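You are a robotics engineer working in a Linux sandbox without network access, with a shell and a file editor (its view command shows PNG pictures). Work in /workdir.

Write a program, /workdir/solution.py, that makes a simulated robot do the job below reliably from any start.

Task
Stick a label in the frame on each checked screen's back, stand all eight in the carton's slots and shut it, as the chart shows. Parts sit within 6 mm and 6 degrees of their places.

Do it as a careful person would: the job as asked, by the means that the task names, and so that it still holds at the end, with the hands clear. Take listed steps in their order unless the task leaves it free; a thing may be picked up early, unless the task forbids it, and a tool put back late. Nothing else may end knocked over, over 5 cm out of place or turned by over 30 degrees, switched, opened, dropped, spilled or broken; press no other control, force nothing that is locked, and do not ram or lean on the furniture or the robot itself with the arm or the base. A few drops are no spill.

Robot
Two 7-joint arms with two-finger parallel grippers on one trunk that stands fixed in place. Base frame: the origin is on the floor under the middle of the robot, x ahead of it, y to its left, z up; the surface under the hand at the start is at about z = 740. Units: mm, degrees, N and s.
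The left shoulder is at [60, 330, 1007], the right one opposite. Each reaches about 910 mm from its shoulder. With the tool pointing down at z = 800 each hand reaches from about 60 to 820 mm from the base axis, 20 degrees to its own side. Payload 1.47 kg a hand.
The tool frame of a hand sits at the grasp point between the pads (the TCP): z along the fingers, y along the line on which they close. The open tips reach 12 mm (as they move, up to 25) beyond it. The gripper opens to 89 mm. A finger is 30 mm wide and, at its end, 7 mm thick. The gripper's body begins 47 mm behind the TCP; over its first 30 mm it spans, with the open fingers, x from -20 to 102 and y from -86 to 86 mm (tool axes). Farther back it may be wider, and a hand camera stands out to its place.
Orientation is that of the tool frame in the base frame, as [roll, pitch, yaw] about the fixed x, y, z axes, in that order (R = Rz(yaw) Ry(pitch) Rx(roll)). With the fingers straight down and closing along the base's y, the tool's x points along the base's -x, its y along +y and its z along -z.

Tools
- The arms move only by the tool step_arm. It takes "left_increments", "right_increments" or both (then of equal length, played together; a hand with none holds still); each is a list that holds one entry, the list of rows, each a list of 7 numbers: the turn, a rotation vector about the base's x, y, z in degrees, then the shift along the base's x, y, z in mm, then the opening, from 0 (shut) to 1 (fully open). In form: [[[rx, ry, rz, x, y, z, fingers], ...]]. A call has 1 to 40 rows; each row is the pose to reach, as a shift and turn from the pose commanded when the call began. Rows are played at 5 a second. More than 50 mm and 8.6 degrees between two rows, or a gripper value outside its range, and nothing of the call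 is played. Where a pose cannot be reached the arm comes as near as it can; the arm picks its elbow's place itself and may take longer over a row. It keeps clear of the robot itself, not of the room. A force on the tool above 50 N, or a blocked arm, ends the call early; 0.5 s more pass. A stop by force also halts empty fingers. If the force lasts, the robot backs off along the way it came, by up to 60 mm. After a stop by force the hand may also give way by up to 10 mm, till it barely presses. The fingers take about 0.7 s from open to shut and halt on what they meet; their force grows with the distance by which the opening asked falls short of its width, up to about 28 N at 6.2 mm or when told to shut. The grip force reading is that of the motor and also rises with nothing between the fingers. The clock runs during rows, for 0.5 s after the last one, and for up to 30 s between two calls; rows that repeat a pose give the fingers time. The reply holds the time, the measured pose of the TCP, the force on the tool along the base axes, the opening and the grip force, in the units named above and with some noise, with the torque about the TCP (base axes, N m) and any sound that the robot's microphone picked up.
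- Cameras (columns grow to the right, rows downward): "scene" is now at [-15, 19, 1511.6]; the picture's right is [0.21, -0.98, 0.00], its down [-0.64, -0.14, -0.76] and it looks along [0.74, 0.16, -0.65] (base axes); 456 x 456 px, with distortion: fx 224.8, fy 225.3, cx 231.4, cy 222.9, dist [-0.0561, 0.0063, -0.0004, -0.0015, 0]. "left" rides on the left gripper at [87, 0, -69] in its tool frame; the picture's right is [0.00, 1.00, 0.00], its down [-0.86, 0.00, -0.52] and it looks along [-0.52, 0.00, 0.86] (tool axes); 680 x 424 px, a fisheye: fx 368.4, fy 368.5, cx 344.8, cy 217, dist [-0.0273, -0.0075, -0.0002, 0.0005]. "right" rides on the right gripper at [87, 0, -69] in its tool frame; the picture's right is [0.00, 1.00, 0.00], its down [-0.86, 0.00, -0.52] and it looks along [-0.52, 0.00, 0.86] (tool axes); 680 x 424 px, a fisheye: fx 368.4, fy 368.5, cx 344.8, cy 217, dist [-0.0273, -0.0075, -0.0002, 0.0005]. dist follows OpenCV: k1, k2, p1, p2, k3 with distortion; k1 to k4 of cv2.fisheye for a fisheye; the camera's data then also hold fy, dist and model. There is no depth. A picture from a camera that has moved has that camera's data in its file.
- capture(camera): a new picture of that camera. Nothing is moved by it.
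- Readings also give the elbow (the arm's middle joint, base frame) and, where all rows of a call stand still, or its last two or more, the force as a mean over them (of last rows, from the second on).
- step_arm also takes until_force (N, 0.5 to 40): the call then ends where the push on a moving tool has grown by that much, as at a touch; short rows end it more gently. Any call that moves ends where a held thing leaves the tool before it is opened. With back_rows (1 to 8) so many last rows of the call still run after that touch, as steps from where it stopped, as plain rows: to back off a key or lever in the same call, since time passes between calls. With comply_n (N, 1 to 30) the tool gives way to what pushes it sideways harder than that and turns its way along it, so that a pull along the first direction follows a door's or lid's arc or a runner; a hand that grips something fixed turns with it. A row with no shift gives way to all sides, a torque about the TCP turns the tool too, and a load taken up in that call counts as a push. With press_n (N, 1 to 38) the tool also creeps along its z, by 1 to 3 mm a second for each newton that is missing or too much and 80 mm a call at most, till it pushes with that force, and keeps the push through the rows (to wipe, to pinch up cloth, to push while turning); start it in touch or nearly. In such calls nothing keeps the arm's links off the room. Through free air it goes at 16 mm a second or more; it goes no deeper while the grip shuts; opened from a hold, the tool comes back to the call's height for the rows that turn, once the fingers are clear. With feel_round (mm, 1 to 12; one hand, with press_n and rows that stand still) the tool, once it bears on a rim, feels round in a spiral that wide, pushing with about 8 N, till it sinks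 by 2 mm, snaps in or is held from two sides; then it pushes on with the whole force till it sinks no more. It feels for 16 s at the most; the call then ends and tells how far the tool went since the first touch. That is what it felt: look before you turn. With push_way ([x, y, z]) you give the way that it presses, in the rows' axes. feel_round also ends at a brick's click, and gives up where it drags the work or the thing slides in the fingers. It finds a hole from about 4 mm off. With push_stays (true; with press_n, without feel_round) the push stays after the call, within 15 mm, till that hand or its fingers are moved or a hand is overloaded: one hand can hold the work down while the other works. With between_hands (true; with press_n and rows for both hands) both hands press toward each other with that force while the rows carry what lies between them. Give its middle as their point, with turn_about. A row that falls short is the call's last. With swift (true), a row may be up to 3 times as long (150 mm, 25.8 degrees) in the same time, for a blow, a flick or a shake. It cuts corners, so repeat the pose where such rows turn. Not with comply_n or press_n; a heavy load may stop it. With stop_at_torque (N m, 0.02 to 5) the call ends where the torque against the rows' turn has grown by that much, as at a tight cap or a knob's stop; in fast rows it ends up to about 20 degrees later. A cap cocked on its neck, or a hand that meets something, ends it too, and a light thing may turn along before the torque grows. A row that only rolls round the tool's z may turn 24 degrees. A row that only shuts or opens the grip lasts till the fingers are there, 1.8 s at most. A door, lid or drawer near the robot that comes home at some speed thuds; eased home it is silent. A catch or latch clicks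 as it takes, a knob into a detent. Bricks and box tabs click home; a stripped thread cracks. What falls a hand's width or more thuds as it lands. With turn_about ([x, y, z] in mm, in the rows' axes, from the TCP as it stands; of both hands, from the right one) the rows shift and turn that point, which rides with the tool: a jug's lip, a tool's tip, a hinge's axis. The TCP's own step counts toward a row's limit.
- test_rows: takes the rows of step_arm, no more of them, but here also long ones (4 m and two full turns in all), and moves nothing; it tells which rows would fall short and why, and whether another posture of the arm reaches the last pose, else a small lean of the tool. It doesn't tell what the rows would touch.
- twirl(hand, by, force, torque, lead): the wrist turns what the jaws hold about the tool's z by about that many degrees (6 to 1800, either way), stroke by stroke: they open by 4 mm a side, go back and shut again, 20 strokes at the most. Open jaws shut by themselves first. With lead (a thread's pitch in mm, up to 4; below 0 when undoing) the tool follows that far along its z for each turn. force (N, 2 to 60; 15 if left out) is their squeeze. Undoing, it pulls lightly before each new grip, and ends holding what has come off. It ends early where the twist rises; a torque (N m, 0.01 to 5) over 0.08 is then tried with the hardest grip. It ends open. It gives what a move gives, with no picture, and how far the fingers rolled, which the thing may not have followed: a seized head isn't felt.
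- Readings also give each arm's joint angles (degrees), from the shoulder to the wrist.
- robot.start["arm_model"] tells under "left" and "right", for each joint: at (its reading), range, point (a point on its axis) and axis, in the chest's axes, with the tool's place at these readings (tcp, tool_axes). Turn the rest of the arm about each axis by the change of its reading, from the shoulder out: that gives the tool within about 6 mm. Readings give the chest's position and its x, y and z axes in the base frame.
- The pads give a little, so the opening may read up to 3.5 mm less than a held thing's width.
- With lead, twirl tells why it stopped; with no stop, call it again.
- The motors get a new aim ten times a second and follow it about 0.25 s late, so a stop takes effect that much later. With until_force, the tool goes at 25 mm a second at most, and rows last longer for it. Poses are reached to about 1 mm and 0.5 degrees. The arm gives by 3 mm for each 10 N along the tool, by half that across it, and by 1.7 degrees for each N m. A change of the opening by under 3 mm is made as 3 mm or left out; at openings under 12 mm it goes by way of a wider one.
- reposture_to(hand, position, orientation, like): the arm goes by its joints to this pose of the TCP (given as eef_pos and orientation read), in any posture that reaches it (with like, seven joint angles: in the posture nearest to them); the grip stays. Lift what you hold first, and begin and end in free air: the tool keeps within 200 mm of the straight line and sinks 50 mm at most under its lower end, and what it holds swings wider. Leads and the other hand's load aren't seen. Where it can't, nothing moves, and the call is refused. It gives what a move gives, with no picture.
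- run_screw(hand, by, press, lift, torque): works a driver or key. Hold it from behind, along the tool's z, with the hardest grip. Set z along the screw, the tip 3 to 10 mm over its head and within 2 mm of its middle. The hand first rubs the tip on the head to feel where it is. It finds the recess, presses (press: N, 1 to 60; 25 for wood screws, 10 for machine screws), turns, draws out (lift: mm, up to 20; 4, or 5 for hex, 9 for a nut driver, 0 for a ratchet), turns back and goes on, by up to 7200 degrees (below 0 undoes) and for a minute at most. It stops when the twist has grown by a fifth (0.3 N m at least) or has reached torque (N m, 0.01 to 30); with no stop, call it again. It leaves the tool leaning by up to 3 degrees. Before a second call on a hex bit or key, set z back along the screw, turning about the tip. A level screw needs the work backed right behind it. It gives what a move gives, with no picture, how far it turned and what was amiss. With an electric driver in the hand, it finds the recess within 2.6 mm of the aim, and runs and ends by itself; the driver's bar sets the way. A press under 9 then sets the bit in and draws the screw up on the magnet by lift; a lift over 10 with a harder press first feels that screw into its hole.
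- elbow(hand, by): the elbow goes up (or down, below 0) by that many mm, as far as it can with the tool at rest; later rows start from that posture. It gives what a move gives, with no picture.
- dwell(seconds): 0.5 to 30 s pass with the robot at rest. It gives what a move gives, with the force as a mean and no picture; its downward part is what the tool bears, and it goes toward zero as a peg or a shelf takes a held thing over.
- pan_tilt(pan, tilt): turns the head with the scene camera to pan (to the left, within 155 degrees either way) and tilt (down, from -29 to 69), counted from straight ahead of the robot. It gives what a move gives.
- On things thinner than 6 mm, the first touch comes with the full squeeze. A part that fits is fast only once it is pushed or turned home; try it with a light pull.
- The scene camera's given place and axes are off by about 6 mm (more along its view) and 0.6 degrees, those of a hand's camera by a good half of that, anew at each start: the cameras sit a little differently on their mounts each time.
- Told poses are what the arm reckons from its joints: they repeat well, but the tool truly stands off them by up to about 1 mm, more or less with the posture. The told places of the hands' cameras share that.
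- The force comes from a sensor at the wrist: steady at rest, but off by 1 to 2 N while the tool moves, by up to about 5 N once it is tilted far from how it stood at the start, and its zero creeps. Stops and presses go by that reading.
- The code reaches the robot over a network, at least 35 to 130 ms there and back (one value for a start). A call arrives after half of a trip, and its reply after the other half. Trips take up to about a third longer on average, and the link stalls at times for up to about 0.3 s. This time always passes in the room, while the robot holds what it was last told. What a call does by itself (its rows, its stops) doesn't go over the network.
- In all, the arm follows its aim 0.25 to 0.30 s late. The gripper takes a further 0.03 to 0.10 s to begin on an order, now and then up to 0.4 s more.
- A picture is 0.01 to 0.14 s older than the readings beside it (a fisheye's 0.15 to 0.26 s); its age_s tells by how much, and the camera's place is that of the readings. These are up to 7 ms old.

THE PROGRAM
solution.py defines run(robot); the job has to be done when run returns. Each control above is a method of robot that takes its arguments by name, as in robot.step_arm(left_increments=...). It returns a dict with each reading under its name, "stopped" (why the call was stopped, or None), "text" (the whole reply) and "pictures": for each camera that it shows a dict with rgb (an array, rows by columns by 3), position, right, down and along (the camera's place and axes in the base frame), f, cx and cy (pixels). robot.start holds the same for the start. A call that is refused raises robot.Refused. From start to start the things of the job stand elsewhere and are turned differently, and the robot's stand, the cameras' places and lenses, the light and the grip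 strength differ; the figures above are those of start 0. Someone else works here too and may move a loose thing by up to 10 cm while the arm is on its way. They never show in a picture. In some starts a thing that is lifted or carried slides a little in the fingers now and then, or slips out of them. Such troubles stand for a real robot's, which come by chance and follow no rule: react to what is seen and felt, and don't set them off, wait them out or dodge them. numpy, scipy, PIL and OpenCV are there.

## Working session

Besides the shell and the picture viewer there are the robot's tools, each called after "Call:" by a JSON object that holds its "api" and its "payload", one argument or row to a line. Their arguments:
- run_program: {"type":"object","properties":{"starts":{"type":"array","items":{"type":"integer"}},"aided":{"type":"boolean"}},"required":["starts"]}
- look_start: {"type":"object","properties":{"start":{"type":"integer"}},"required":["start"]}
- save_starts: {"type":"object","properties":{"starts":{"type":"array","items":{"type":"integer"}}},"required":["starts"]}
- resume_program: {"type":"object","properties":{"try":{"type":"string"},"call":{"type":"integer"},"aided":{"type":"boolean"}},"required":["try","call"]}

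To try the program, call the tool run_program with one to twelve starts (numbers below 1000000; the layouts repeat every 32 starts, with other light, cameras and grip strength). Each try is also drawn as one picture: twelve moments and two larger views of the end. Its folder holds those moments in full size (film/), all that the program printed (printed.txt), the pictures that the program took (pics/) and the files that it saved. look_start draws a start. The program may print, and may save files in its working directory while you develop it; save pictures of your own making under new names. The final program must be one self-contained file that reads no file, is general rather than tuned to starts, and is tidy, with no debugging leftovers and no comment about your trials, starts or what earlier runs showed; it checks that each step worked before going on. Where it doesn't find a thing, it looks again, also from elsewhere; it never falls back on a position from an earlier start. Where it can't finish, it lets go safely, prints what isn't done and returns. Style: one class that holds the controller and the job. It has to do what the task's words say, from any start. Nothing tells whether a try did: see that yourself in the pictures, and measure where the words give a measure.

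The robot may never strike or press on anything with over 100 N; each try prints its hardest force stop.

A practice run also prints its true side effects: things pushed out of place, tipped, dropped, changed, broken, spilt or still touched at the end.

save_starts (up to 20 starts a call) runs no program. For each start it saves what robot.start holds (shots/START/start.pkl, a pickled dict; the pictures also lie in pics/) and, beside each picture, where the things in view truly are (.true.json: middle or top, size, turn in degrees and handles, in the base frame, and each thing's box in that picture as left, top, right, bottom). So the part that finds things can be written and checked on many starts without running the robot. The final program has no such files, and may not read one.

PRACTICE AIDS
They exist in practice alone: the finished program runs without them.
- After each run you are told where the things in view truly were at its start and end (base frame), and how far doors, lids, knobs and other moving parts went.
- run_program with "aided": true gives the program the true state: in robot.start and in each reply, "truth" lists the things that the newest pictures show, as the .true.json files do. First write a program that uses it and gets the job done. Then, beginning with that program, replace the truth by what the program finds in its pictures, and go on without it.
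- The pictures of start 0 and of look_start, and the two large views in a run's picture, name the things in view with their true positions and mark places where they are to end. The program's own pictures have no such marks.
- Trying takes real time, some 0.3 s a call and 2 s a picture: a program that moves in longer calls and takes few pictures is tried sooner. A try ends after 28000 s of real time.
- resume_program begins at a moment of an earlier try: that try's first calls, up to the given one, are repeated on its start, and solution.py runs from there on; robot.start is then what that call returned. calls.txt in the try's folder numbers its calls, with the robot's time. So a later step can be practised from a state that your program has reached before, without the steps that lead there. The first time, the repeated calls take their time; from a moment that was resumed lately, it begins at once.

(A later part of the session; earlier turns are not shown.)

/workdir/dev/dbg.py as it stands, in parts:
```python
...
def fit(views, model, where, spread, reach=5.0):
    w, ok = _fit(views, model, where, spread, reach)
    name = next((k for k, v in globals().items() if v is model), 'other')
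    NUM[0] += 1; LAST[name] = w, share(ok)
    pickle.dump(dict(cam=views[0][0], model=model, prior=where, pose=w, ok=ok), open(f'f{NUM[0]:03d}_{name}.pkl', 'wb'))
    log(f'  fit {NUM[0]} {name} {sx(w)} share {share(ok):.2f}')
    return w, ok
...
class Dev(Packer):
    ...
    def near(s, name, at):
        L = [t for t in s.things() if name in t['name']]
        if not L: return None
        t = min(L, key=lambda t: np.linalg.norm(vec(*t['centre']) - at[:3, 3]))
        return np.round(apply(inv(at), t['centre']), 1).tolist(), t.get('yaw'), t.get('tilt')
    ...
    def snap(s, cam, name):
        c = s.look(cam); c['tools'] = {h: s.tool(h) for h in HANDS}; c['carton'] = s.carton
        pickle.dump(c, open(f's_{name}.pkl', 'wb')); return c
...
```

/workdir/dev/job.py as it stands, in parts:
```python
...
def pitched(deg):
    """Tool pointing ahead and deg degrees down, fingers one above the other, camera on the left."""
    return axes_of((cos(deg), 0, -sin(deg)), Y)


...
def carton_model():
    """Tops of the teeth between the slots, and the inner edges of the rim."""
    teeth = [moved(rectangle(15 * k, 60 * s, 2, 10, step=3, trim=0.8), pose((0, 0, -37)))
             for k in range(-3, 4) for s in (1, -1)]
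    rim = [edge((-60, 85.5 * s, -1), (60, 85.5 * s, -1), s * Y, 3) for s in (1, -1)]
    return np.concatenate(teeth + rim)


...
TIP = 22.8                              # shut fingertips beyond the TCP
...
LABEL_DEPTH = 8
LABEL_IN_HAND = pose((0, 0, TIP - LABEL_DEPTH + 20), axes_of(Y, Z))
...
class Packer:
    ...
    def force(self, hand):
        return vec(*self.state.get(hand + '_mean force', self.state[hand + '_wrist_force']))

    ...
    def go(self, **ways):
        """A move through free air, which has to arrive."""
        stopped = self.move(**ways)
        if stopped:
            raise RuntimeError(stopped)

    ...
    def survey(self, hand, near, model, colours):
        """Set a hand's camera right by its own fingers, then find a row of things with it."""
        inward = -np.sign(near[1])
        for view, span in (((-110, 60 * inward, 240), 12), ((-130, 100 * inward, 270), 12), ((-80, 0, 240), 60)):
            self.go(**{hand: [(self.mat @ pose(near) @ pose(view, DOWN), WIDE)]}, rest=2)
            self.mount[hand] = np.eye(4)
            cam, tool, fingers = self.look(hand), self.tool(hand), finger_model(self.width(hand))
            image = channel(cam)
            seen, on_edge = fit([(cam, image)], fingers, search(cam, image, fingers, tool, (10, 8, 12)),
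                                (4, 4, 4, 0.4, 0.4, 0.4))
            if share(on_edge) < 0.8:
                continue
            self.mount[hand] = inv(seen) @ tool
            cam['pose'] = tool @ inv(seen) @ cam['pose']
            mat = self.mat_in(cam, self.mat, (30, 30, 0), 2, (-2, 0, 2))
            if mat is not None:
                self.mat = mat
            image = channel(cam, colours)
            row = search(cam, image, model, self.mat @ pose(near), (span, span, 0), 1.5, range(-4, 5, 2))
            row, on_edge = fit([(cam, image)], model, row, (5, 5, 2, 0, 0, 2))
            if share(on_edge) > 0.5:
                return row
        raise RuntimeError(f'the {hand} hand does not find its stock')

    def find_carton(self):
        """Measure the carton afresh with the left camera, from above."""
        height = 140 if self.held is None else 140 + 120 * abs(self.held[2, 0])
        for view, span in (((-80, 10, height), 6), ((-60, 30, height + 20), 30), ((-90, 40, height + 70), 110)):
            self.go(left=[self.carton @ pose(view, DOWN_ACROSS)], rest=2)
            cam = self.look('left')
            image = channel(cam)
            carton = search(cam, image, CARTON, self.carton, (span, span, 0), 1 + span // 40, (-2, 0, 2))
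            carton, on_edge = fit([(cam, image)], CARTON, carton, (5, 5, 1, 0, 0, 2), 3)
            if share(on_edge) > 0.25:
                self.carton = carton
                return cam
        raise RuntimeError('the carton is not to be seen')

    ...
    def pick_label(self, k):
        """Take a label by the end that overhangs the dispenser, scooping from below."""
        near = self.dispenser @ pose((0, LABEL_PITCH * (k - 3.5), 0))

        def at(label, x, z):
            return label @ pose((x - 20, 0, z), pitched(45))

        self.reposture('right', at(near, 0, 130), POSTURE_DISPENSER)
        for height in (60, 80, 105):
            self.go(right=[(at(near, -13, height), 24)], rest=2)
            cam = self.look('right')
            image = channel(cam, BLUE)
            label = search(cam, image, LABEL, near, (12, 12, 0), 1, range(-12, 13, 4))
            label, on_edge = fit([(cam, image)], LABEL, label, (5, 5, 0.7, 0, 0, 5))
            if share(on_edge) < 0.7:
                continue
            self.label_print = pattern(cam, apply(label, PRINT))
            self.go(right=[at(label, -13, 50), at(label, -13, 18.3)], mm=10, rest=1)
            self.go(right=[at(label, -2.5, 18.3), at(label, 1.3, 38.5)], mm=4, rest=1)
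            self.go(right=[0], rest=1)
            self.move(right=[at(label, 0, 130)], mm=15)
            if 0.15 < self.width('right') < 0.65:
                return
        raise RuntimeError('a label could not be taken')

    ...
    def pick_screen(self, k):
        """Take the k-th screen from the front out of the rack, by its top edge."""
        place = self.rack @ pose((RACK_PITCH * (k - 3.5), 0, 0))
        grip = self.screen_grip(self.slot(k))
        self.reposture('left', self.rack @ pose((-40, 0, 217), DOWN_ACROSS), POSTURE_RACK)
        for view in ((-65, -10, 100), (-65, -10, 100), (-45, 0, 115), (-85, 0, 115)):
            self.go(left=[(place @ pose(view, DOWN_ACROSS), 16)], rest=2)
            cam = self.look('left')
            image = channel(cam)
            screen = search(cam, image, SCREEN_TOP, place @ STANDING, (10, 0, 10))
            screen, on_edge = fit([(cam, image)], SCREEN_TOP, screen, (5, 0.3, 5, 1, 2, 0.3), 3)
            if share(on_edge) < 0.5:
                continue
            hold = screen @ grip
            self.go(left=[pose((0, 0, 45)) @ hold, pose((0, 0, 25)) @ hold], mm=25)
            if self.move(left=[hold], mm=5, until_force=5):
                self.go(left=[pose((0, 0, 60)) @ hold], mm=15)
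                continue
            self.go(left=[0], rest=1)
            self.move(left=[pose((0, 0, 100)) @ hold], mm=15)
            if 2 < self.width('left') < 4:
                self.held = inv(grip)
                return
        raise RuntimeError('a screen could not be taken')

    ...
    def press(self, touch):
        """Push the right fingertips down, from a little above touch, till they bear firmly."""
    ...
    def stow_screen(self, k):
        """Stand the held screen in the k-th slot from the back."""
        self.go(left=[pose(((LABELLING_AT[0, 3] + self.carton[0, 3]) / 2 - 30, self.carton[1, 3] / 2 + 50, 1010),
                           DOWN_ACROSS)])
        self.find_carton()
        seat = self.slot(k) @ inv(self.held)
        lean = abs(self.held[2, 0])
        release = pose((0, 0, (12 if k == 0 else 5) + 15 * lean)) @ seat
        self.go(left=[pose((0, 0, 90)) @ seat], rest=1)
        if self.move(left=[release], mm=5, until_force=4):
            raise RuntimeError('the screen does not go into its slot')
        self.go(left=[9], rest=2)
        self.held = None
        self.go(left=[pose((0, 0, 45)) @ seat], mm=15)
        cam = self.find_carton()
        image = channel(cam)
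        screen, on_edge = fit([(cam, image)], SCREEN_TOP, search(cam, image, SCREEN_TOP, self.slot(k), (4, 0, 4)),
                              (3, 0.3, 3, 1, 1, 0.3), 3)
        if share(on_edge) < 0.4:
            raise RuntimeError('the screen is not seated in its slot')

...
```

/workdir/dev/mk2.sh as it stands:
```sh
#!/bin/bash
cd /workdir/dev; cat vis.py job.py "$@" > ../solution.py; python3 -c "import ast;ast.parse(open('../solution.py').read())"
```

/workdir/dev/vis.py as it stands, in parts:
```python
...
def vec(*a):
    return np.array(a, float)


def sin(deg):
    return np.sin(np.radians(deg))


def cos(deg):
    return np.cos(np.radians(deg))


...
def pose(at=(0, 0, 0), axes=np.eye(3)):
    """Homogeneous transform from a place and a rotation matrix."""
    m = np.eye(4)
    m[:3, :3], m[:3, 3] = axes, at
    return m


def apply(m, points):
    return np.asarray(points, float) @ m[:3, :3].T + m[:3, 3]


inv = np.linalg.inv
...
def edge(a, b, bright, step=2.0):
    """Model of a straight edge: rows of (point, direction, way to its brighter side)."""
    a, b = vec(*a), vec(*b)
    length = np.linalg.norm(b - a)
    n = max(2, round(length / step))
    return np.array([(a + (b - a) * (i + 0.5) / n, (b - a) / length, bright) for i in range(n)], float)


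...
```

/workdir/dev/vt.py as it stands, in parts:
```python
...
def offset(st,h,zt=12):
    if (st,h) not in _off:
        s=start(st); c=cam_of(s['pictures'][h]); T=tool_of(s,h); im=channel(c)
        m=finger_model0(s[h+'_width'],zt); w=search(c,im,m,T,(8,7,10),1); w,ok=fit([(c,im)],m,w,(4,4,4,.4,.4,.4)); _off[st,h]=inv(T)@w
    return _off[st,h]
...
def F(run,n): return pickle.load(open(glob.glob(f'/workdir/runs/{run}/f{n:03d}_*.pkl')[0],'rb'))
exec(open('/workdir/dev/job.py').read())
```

View /workdir/pics/out.png

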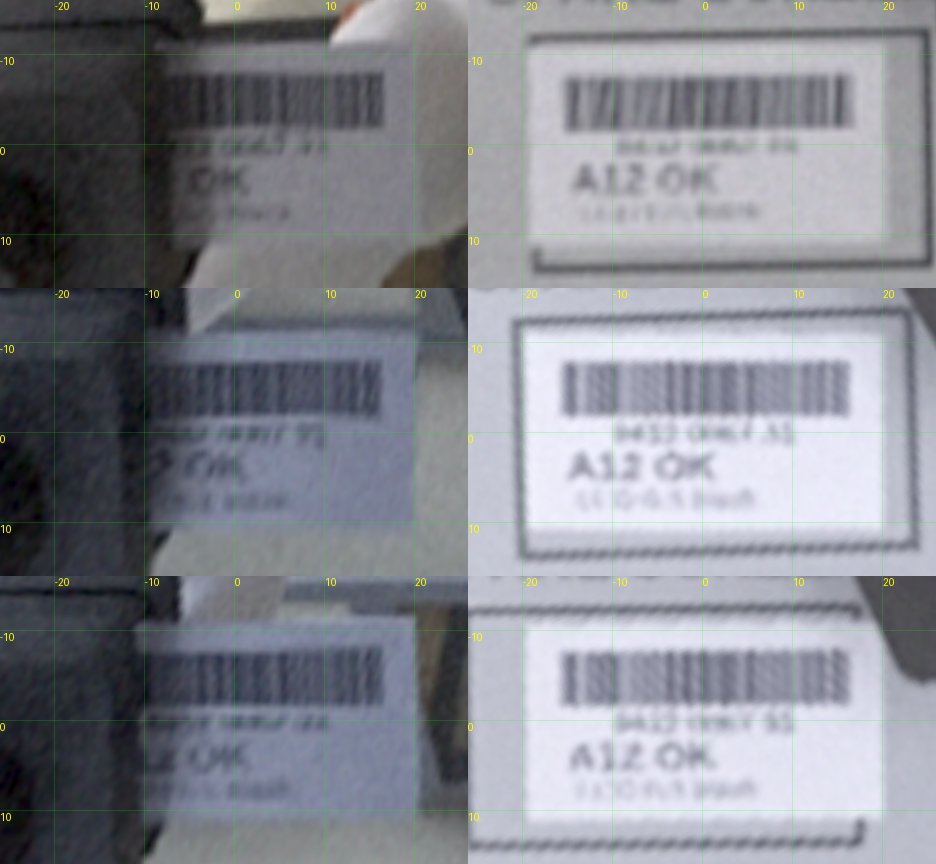

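```bash
cd /workdir; python3 - <<'E'
s=open('dev/job.py').read()
s=s.replace("pose((0, 0, -37)))","pose((0, 0, -39)))").replace("edge((-60, 85.5 * s, -1), (60, 85.5 * s, -1), s * Y, 3)","edge((-60, 85.5 * s, -2), (60, 85.5 * s, -2), s * Y, 3)")
s=s.replace("row, on_edge = fit([(cam, image)], model, row, (5, 5, 2, 0, 0, 2))","row, on_edge = fit([(cam, image)], model, row, (5, 5, 0, 0, 0, 2))")
s=s.replace("CARTON, carton, (5, 5, 1, 0, 0, 2), 3)","CARTON, carton, (5, 5, 0, 0, 0, 2), 3)")
s=s.replace("(5, 0.3, 5, 1, 2, 0.3), 3)","(5, 0, 5, 1, 2, 0.3), 3)").replace("(5, 5, 0.7, 0, 0, 5))","(5, 5, 0, 0, 0, 5))")
s=s.replace('''        lean = abs(self.held[2, 0])
        release = pose((0, 0, (12 if k == 0 else 5) + 15 * lean)) @ seat
''','''        lowest = apply(seat, [(15, 0, TIP), (-15, 0, TIP)])[:, 2].min() - self.carton[2, 3]
        release = pose((0, 0, max(3, (-2 if k == 0 else -12) - lowest))) @ seat
''')
open('dev/job.py','w').write(s)
E
cat > dev/x2.py <<'E'
class Exp(Dev):
    def lay_label(self, frame, offset):
        depth = LABEL_DEPTH - offset[0, 3]
        askew = LABEL_IN_HAND @ pose((offset[0, 3], 0, 0)) @ inv(offset) @ inv(LABEL_IN_HAND)
        def at(pitch, gap, slope, x=0, z=0):
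            axes = pitched(pitch)
            end = vec(20 - 40 * cos(slope) + x, 0, 40 * sin(slope) + z)
            return frame @ pose(end + (depth - 23.2) * axes[:, 2] + gap / 2 * axes[:, 1], axes) @ askew, gap
        out = []
        def st(tag, way, **k):
            self.go(right=way, rest=1, **{**dict(mm=3, deg=5), **k})
            c, _, t = self.near('label', frame)
            out.append(f"{tag}:t{t} far{c[0] + 20 * cos(t):.1f}/{c[2] - 20 * sin(t):.1f} F{self.force('right')[2]:.1f}")
            if self.packed < 2: self.snap('left', f'L{self.packed}_{len(out)}'); self.snap('right', f'R{self.packed}_{len(out)}')
        self.go(right=[at(45, 0, 45, z=25)])
        st('touch', [at(45, 0, 45, z=0.3)], mm=6)
        if self.packed % 2 == 0:
            st('open', [14]); st('30', [at(45, 14, 30)]); st('17', [at(45, 14, 24), at(45, 14, 17)]); st('b60', [at(60, 14, 16)]); st('b70', [at(70, 14, 14.5)])
            st('b80', [at(80, 14, 14, -.5)]); st('b90', [at(90, 14, 14, -1)])
            self.press(frame @ pose((-13, 0, 23.2), pitched(90)))
        else:
            st('open', [at(45, 8, 45, z=0.3), at(45, 16, 45, z=0.3), at(45, 24, 45, z=.3)]); st('30', [at(45, 24, 37), at(45, 24, 30)]); st('b70', [at(70, 24, 27)]); st('b90', [at(90, 24, 24)])
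            st('18', [at(90, 24, 18)]); st('14', [at(90, 24, 14, -1)])
            self.press(frame @ pose((-8, 0, 23.2), pitched(90)))
        print('   ', ' | '.join(out))
    def do_job(self):
        global COUNT
        COUNT = 6
        super().do_job()
def run(robot):
    Exp(robot).do_job()
E
dev/mk2.sh dbg.py x2.py
```

```text
(no output)
```

Call:
{"api": "run_program", "payload": {
  "starts": [0,13],
  "aided": true
}}

```text
start 0: the program crashed; ended at 154 s after 123 calls; force stops 0; side effects: lcd is still touched; picture: runs/024_start0/film.png
truly, at the start (base frame, mm): checked screen middle [455.0, 430.0, 783.0], turned 0.0 degrees; stock label middle [537.0, -28.0, 815.0], turned -90.0 degrees; checked screen middle [485.0, 430.0, 783.0], turned 0.0 degrees; stock label middle [537.0, -60.0, 815.0], turned -90.0 degrees; checked screen middle [515.0, 430.0, 783.0], turned 0.0 degrees; stock label middle [537.0, -92.0, 815.0], turned -90.0 degrees; checked screen middle [545.0, 430.0, 783.0], turned 0.0 degrees; stock label middle [537.0, -124.0, 815.0], turned -90.0 degrees; checked screen middle [575.0, 430.0, 783.0], turned 0.0 degrees; stock label middle [537.0, -156.0, 815.0], turned -90.0 degrees; checked screen middle [605.0, 430.0, 783.0], turned 0.0 degrees; stock label middle [537.0, -188.0, 815.0], turned -90.0 degrees; checked screen middle [635.0, 430.0, 783.0], turned 0.0 degrees; stock label middle [537.0, -220.0, 815.0], turned -90.0 degrees; checked screen middle [665.0, 430.0, 783.0], turned 0.0 degrees; stock label middle [537.0, -252.0, 815.0], turned -90.0 degrees
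truly, at the end (base frame, mm): checked screen middle [659.0, 149.0, 781.0], turned -151.0 degrees; stock label middle [537.0, -28.0, 815.0], turned -90.0 degrees; checked screen middle [643.0, 155.0, 860.0], turned 98.0 degrees; stock label middle [537.0, -60.0, 815.0], turned -90.0 degrees; checked screen middle [515.0, 430.0, 783.0], turned 0.0 degrees; stock label middle [537.0, -92.0, 815.0], turned -90.0 degrees; checked screen middle [545.0, 430.0, 783.0], turned 0.0 degrees; stock label middle [537.0, -124.0, 815.0], turned -90.0 degrees; checked screen middle [575.0, 430.0, 783.0], turned 0.0 degrees; stock label middle [537.0, -156.0, 815.0], turned -90.0 degrees; checked screen middle [605.0, 430.0, 783.0], turned 0.0 degrees; stock label middle [537.0, -188.0, 815.0], turned -90.0 degrees; checked screen middle [635.0, 430.0, 783.0], turned 0.0 degrees; stock label middle [641.0, 152.0, 870.0], turned -91.0 degrees; checked screen middle [665.0, 430.0, 783.0], turned 0.0 degrees; stock label middle [658.0, 148.0, 789.0], turned -91.0 degrees
    touch:t45 far19.1/2.3 F0.2 | open:t41 far16.1/-0.7 F0.1 | 30:t35 far17.4/-0.1 F0.1 | 17:t20 far18.8/-0.4 F0.2 | b60:t20 far18.8/-0.4 F0.1 | b70:t18 far18.0/0.2 F0.1 | b80:t18 far19.0/-0.8 F1.9 | b90:t1 far21.0/0.1 F0.1
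0 t=67 lean 0 held [-0.3 -1.3 0.1] inhand [1.2 2.7 -1] 0.91 -> label [1.3 -0.2 0] 0.90
    touch:t45 far19.9/1.4 F0.0 | open:t44 far21.2/1.7 F-0.1 | 30:t31 far19.9/0.3 F-0.1 | b70:t28 far20.5/0.2 F-0.1 | b90:t23 far21.2/0.8 F-0.2 | 18:t20 far20.6/-0.2 F-0.1 | 14:t17 far19.9/-1.2 F2.3
1 t=145 lean 0 held [3 -1.5 0] inhand [1.7 1.1 1.5] 0.93 -> label [2.5 1.8 1] 0.92
!! t=154 do_job stopped in row 5 (left hand): the force on the tool changed by as much [] 2.9 23.6
Traceback (most recent call last):
  File "solution.py", line 692, in run
    Exp(robot).do_job()
    ~~~~~~~~~~~~~~~~~^^
  File "solution.py", line 690, in do_job
    super().do_job()
    ~~~~~~~~~~~~~~^^
  File "solution.py", line 596, in do_job
    self.stow_screen(k)
    ~~~~~~~~~~~~~~~~^^^
  File "solution.py", line 574, in stow_screen
    raise RuntimeError('the screen does not go into its slot')
RuntimeError: the screen does not go into its slot

start 13: the program ran to its end; ended at 456 s after 308 calls; force stops 0; side effects: none; picture: runs/024_start13/film.png
truly, at the start (base frame, mm): checked screen middle [505.0, 280.0, 783.0], turned 0.0 degrees; stock label middle [587.0, -178.0, 815.0], turned -90.0 degrees; checked screen middle [535.0, 280.0, 783.0], turned 0.0 degrees; stock label middle [587.0, -210.0, 815.0], turned -90.0 degrees; checked screen middle [565.0, 280.0, 783.0], turned 0.0 degrees; stock label middle [587.0, -242.0, 815.0], turned -90.0 degrees; checked screen middle [595.0, 280.0, 783.0], turned 0.0 degrees; stock label middle [587.0, -274.0, 815.0], turned -90.0 degrees; checked screen middle [625.0, 280.0, 783.0], turned 0.0 degrees; stock label middle [587.0, -306.0, 815.0], turned -90.0 degrees; checked screen middle [655.0, 280.0, 783.0], turned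 0.0 degrees; stock label middle [587.0, -338.0, 815.0], turned -90.0 degrees; checked screen middle [685.0, 280.0, 783.0], turned 0.0 degrees; stock label middle [587.0, -370.0, 815.0], turned -90.0 degrees; checked screen middle [715.0, 280.0, 783.0], turned 0.0 degrees; stock label middle [587.0, -402.0, 815.0], turned -90.0 degrees
truly, at the end (base frame, mm): checked screen middle [710.0, -1.0, 781.0], turned 179.0 degrees; stock label middle [587.0, -178.0, 815.0], turned -90.0 degrees; checked screen middle [696.0, 0.0, 781.0], turned 179.0 degrees; stock label middle [587.0, -210.0, 815.0], turned -90.0 degrees; checked screen middle [680.0, 0.0, 781.0], turned 179.0 degrees; stock label middle [634.0, -1.0, 791.0], turned -90.0 degrees; checked screen middle [664.0, -1.0, 781.0], turned 179.0 degrees; stock label middle [650.0, -2.0, 790.0], turned 159.0 degrees; checked screen middle [651.0, 0.0, 781.0], turned -180.0 degrees; stock label middle [663.0, -2.0, 791.0], turned -90.0 degrees; checked screen middle [635.0, 0.0, 781.0], turned 179.0 degrees; stock label middle [679.0, -3.0, 790.0], turned -88.0 degrees; checked screen middle [685.0, 280.0, 783.0], turned 0.0 degrees; stock label middle [694.0, -3.0, 790.0], turned 91.0 degrees; checked screen middle [715.0, 280.0, 783.0], turned 0.0 degrees; stock label middle [708.0, -3.0, 791.0], turned -90.0 degrees
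truly, parts that move: slotted screen carton tuck flap turns from 4 (shut) to 90 (open) degrees: 18 at the start, 18 to 18 on the way, 18 at the end; slotted screen carton lid turns from 0 (shut) to 175 (open) degrees: 113.2 at the start, 113.2 to 127.4 on the way, 127.4 at the end; slotted screen carton left dust flap turns from 0 (shut) to 150 (open) degrees: 142 at the start, 142 to 142.1 on the way, 142.1 at the end; slotted screen carton right dust flap turns from 0 (shut) to 150 (open) degrees: 142.1 at the start, 142.1 to 142.1 on the way, 142.1 at the end
    touch:t45 far19.8/-0.2 F2.6 | open:t36 far19.9/0.1 F2.4 | 30:t30 far21.1/-0.1 F2.5 | 17:t16 far21.0/0.4 F2.3 | b60:t16 far19.9/0.4 F1.4 | b70:t15 far20.0/-0.3 F2.6 | b80:t9 far20.6/-0.2 F3.4 | b90:t1 far20.7/-0.4 F1.9
0 t=64 lean 30 held [0.1 -0.4 1.6] inhand [0 -0.2 -1] 0.94 -> label [1 1 0] 0.94
    touch:t45 far20.4/0.4 F2.4 | open:t0 far176.9/-114.2 F1.9 | 30:t30 far21.6/0.5 F2.3 | b70:t27 far21.1/0.4 F0.8 | b90:t23 far21.7/-0.3 F-0.2 | 18:t19 far21.2/-1.0 F2.2 | 14:t1 far23.3/-0.8 F2.0
1 t=142 lean 25 held [0.4 1.5 0.1] inhand [-0.2 -0.7 -1] 0.93 -> label [2.5 0.5 -1.5] 0.93
    touch:t45 far20.5/0.7 F2.2 | open:t35 far20.8/0.3 F2.1 | 30:t30 far21.7/-0.2 F2.2 | 17:t17 far21.5/-0.0 F2.1 | b60:t16 far21.6/0.3 F2.1 | b70:t16 far21.6/-0.7 F2.5 | b80:t1 far24.4/-0.5 F2.7 | b90:t2 far23.4/-1.9 F2.1
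2 t=214 lean 15 held [-0.4 2 -0.1] inhand [-0.5 -0.7 -2.5] 0.93 -> label [2.8 0.8 0] 0.93
!! t=241 do_job stopped in row 4 (right hand): the held thing left the tool; the comma [] 8.0 0.4
    touch:t45 far19.5/1.1 F2.1 | open:t45 far20.5/0.1 F1.8 | 30:t30 far20.7/0.2 F2.1 | b70:t26 far21.5/0.4 F0.5 | b90:t22 far21.0/0.7 F-0.3 | 18:t19 far20.4/-1.3 F1.7 | 14:t16 far20.7/-1.3 F4.4
3 t=289 lean 10 held [-0.8 1.4 0.2] inhand [0.8 -0.3 1.5] 0.92 -> label [1.7 1.3 1] 0.93
    touch:t45 far20.2/-0.4 F2.3 | open:t36 far20.2/-0.1 F2.2 | 30:t30 far21.4/-0.3 F2.2 | 17:t17 far21.2/-0.1 F1.9 | b60:t16 far21.3/0.2 F2.2 | b70:t15 far20.4/-0.5 F2.3 | b80:t1 far22.1/-1.6 F2.4 | b90:t2 far22.1/-1.0 F1.1
4 t=364 lean 5 held [1.6 -2.3 3.8] inhand [-0.3 -0.2 -2.5] 0.92 -> label [2 0.2 -0.5] 0.93
    touch:t45 far21.1/0.1 F2.2 | open:t44 far20.4/1.3 F2.1 | 30:t30 far21.3/0.2 F2.4 | b70:t27 far20.8/0.1 F0.5 | b90:t23 far20.4/0.4 F-0.2 | 18:t19 far20.9/-1.3 F2.1 | 14:t12 far20.5/-1.0 F3.1
5 t=441 lean 0 held [-0.6 2.2 0.4] inhand [0 0.5 0.5] 0.93 -> label [0.7 1.3 1] 0.94
```

```bash
cd /workdir/dev; cat vis.py
```

```text
import cv2
import numpy as np
from scipy.spatial.transform import Rotation

X, Y, Z = np.eye(3)


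def vec(*a):
    return np.array(a, float)


def sin(deg):
    return np.sin(np.radians(deg))


def cos(deg):
    return np.cos(np.radians(deg))


def turn(axis, deg=1.0):
    """Rotation matrix for deg degrees about axis."""
    return Rotation.from_rotvec(np.asarray(axis, float) * deg, degrees=True).as_matrix()


def turn_between(a, b):
    """Rotation vector (degrees, outer axes) that takes orientation a to b."""
    return Rotation.from_matrix(b @ a.T).as_rotvec(degrees=True)


def pose(at=(0, 0, 0), axes=np.eye(3)):
    """Homogeneous transform from a place and a rotation matrix."""
    m = np.eye(4)
    m[:3, :3], m[:3, 3] = axes, at
    return m


def apply(m, points):
    return np.asarray(points, float) @ m[:3, :3].T + m[:3, 3]


inv = np.linalg.inv


def project(cam, points):
    """Pixels at which base-frame points show in a picture."""
    c = apply(inv(cam['pose']), points)
    k = cam['dist']
    if cam['model'] == 'fisheye':
        r = np.hypot(c[..., 0], c[..., 1]) + 1e-9
        t = np.arctan2(r, c[..., 2])
        s = t * (1 + k[0] * t**2 + k[1] * t**4 + k[2] * t**6 + k[3] * t**8) / r
    else:
        depth = np.maximum(c[..., 2], 1e-3)
        r2 = np.minimum((c[..., 0]**2 + c[..., 1]**2) / depth**2, 4)
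        s = (1 + k[0] * r2 + k[1] * r2**2) / depth
    return np.stack([cam['cx'] + cam['f'] * c[..., 0] * s, cam['cy'] + cam['fy'] * c[..., 1] * s], -1)


def sample(image, uv):
    """Interpolated values of an image; NaN outside it."""
    flat = uv.reshape(-1, 2).astype(np.float32)
    pad = np.zeros((-len(flat) % 1000, 2), np.float32)
    values = cv2.remap(image, np.r_[flat, pad].reshape(-1, 1000, 2), None, cv2.INTER_LINEAR,
                       borderValue=(np.nan,) * 4)
    return values.reshape(-1, *image.shape[2:])[:len(flat)].reshape(*uv.shape[:-1], *image.shape[2:])


def channel(cam, weights=(1, 1, 1)):
    """A lightly smoothed mix of the picture's colours."""
    mix = cam['rgb'].astype(np.float32) @ np.float32(weights) / np.sum(weights)
    return cv2.GaussianBlur(mix.astype(np.float32), (0, 0), 0.7)


def edge(a, b, bright, step=2.0):
    """Model of a straight edge: rows of (point, direction, way to its brighter side)."""
    a, b = vec(*a), vec(*b)
    length = np.linalg.norm(b - a)
    n = max(2, round(length / step))
    return np.array([(a + (b - a) * (i + 0.5) / n, (b - a) / length, bright) for i in range(n)], float)


def in_picture(cam, model, where):
    """Pixels of a model's points, and the unit normals toward the brighter side."""
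    point, along, bright = model[:, 0], model[:, 1], model[:, 2]
    uv = project(cam, apply(where, point))
    tangent = project(cam, apply(where, point + 0.2 * along)) - uv
    normal = tangent[:, ::-1] * (1, -1) / (np.linalg.norm(tangent, axis=1, keepdims=True) + 1e-9)
    side = project(cam, apply(where, point + 0.2 * bright)) - uv
    return uv, normal * np.sign(np.sum(normal * side, 1, keepdims=True))


def scan(cam, image, model, where, shifts, gap=2.0):
    """How well the model's edges match the picture, for each shift in the model's axes."""
    _, normal = in_picture(cam, model, where)
    uv = project(cam, apply(where, model[None, :, 0] + shifts[:, None]))
    light, dark = sample(image, uv + gap * normal), sample(image, uv - gap * normal)
    return np.nan_to_num(np.clip((light - dark) / (light + dark + 10) / 0.08, -1, 1)).mean(1)


def search(cam, image, model, where, span, step=1.0, yaws=(0,)):
    """The best matching pose on a grid of shifts (within span) and turns about the model's z."""
    grid = np.meshgrid(*[np.arange(-s, s + step / 2, step) for s in span])
    shifts = np.stack(grid, -1).reshape(-1, 3)
    best = (-2, where)
    for yaw in yaws:
        turned = where @ pose(axes=turn(Z, yaw))
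        score = scan(cam, image, model, turned, shifts)
        if score.max() > best[0]:
            best = score.max(), turned @ pose(shifts[score.argmax()])
    return best[1]


def fit(views, model, where, spread, reach=5.0):
    """Refine a model's pose on the edges in one or more (picture, channel) views.

    spread: how far each of the three shifts and three turns may be off. Returns the
    pose and, for each point in each view, 1 if it lies on an edge, 0 if not, NaN if unseen.
    """
    spread = vec(*spread)
    x = np.zeros(6)

    def placed(x):
        return where @ pose(x[:3] * spread[:3], turn(x[3:] * spread[3:]))

    for r in (reach, reach, 3, 3, 2, 2):
        offsets = np.arange(-r - 1, r + 1.01, 0.5)
        slopes, misses, found = [], [], []
        for cam, image in views:
            uv, normal = in_picture(cam, model, placed(x))
            line = uv[:, None] + normal[:, None] * offsets[:, None]
            aside = normal[:, None, ::-1] * (1, -1)
            profile = sum(sample(image, line + k * aside) for k in (-1.2, 0, 1.2)) / 3
            seen = np.isfinite(profile).all(1)
            profile = np.nan_to_num(profile)
            rise = (profile[:, 2:] - profile[:, :-2]) / (profile.mean(1, keepdims=True) + 10)
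            k = 1 + (rise * np.exp(-(offsets[1:-1] / (2 * r))**2))[:, 1:-1].argmax(1)
            a, b, c = (rise[np.arange(len(k)), k + d] for d in (-1, 0, 1))
            misses.append(offsets[k + 1] + 0.25 * np.clip((a - c) / np.minimum(a - 2 * b + c, -1e-6), -2, 2))
            found.append(np.where(seen, np.clip(b / 0.04 - 0.5, 0, 1), np.nan))
            moved = [project(cam, apply(placed(x + 0.01 * d), model[:, 0])) - uv for d in np.eye(6)]
            slopes.append(np.sum(np.stack(moved, 1) * normal[:, None], 2) / 0.01)
        slope, miss, found = np.concatenate(slopes), np.concatenate(misses), np.concatenate(found)
        dx = np.zeros(6)
        for scale in (r, r / 2, r / 4, 0.5):
            weight = np.nan_to_num(found) / (1 + ((miss - slope @ dx) / scale)**2)**2
            dx = np.linalg.solve(slope.T @ (slope * weight[:, None]) + np.eye(6), slope.T @ (weight * miss) - x)
        x += dx
    return placed(x), np.where(np.isnan(found), np.nan, (found > 0.5) & (np.abs(miss - slope @ dx) < 1))


def share(on_edge):
    """The part of a model's points that were seen on an edge."""
    return np.nansum(on_edge) / len(on_edge)


def pattern(cam, points):
    """The print on a grid of points (rows, columns), free of shading along the rows."""
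    shades = np.log(np.nan_to_num(sample(channel(cam), project(cam, points))) + 10)
    shades -= shades.mean(-2, keepdims=True)
    return shades / (shades.std((-2, -1), keepdims=True) + 0.005)


def match(cam, points, wanted, where, span, yaw):
    """Find a flat pattern near a pose. Returns its pose and the correlation."""
    for step, across, yaws in ((1.0, span, np.arange(-yaw, yaw + 1, 3)), (0.25, 1, np.arange(-2.5, 2.6, 0.5))):
        line = np.arange(-across, across + step / 2, step)
        shifts = np.stack(np.meshgrid(line, line, [0]), -1).reshape(-1, 3)
        best = (-2, where)
        for angle in yaws:
            turned = where @ pose(axes=turn(Z, angle))
            score = (pattern(cam, apply(turned, points + shifts[:, None, None])) * wanted).mean((1, 2))
            if score.max() > best[0]:
                best = score.max(), turned @ pose(shifts[score.argmax()])
        where = best[1]
    return where, best[0]


def rectangle(x, y, half_x, half_y, inside=1, step=2.0, trim=1.5):
    """Edges of a rectangle in the plane z = 0 that is brighter (1) or darker (-1) than its ground."""
    a, b = half_x - trim, half_y - trim
    return np.concatenate(
        [edge((x + s * half_x, y - b, 0), (x + s * half_x, y + b, 0), -s * inside * X, step) for s in (1, -1)]
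        + [edge((x - a, y + s * half_y, 0), (x + a, y + s * half_y, 0), -s * inside * Y, step) for s in (1, -1)])


def moved(model, m):
    """An edge model carried along by a transform."""
    out = model @ m[:3, :3].T
    out[:, 0] += m[:3, 3]
    return out
```

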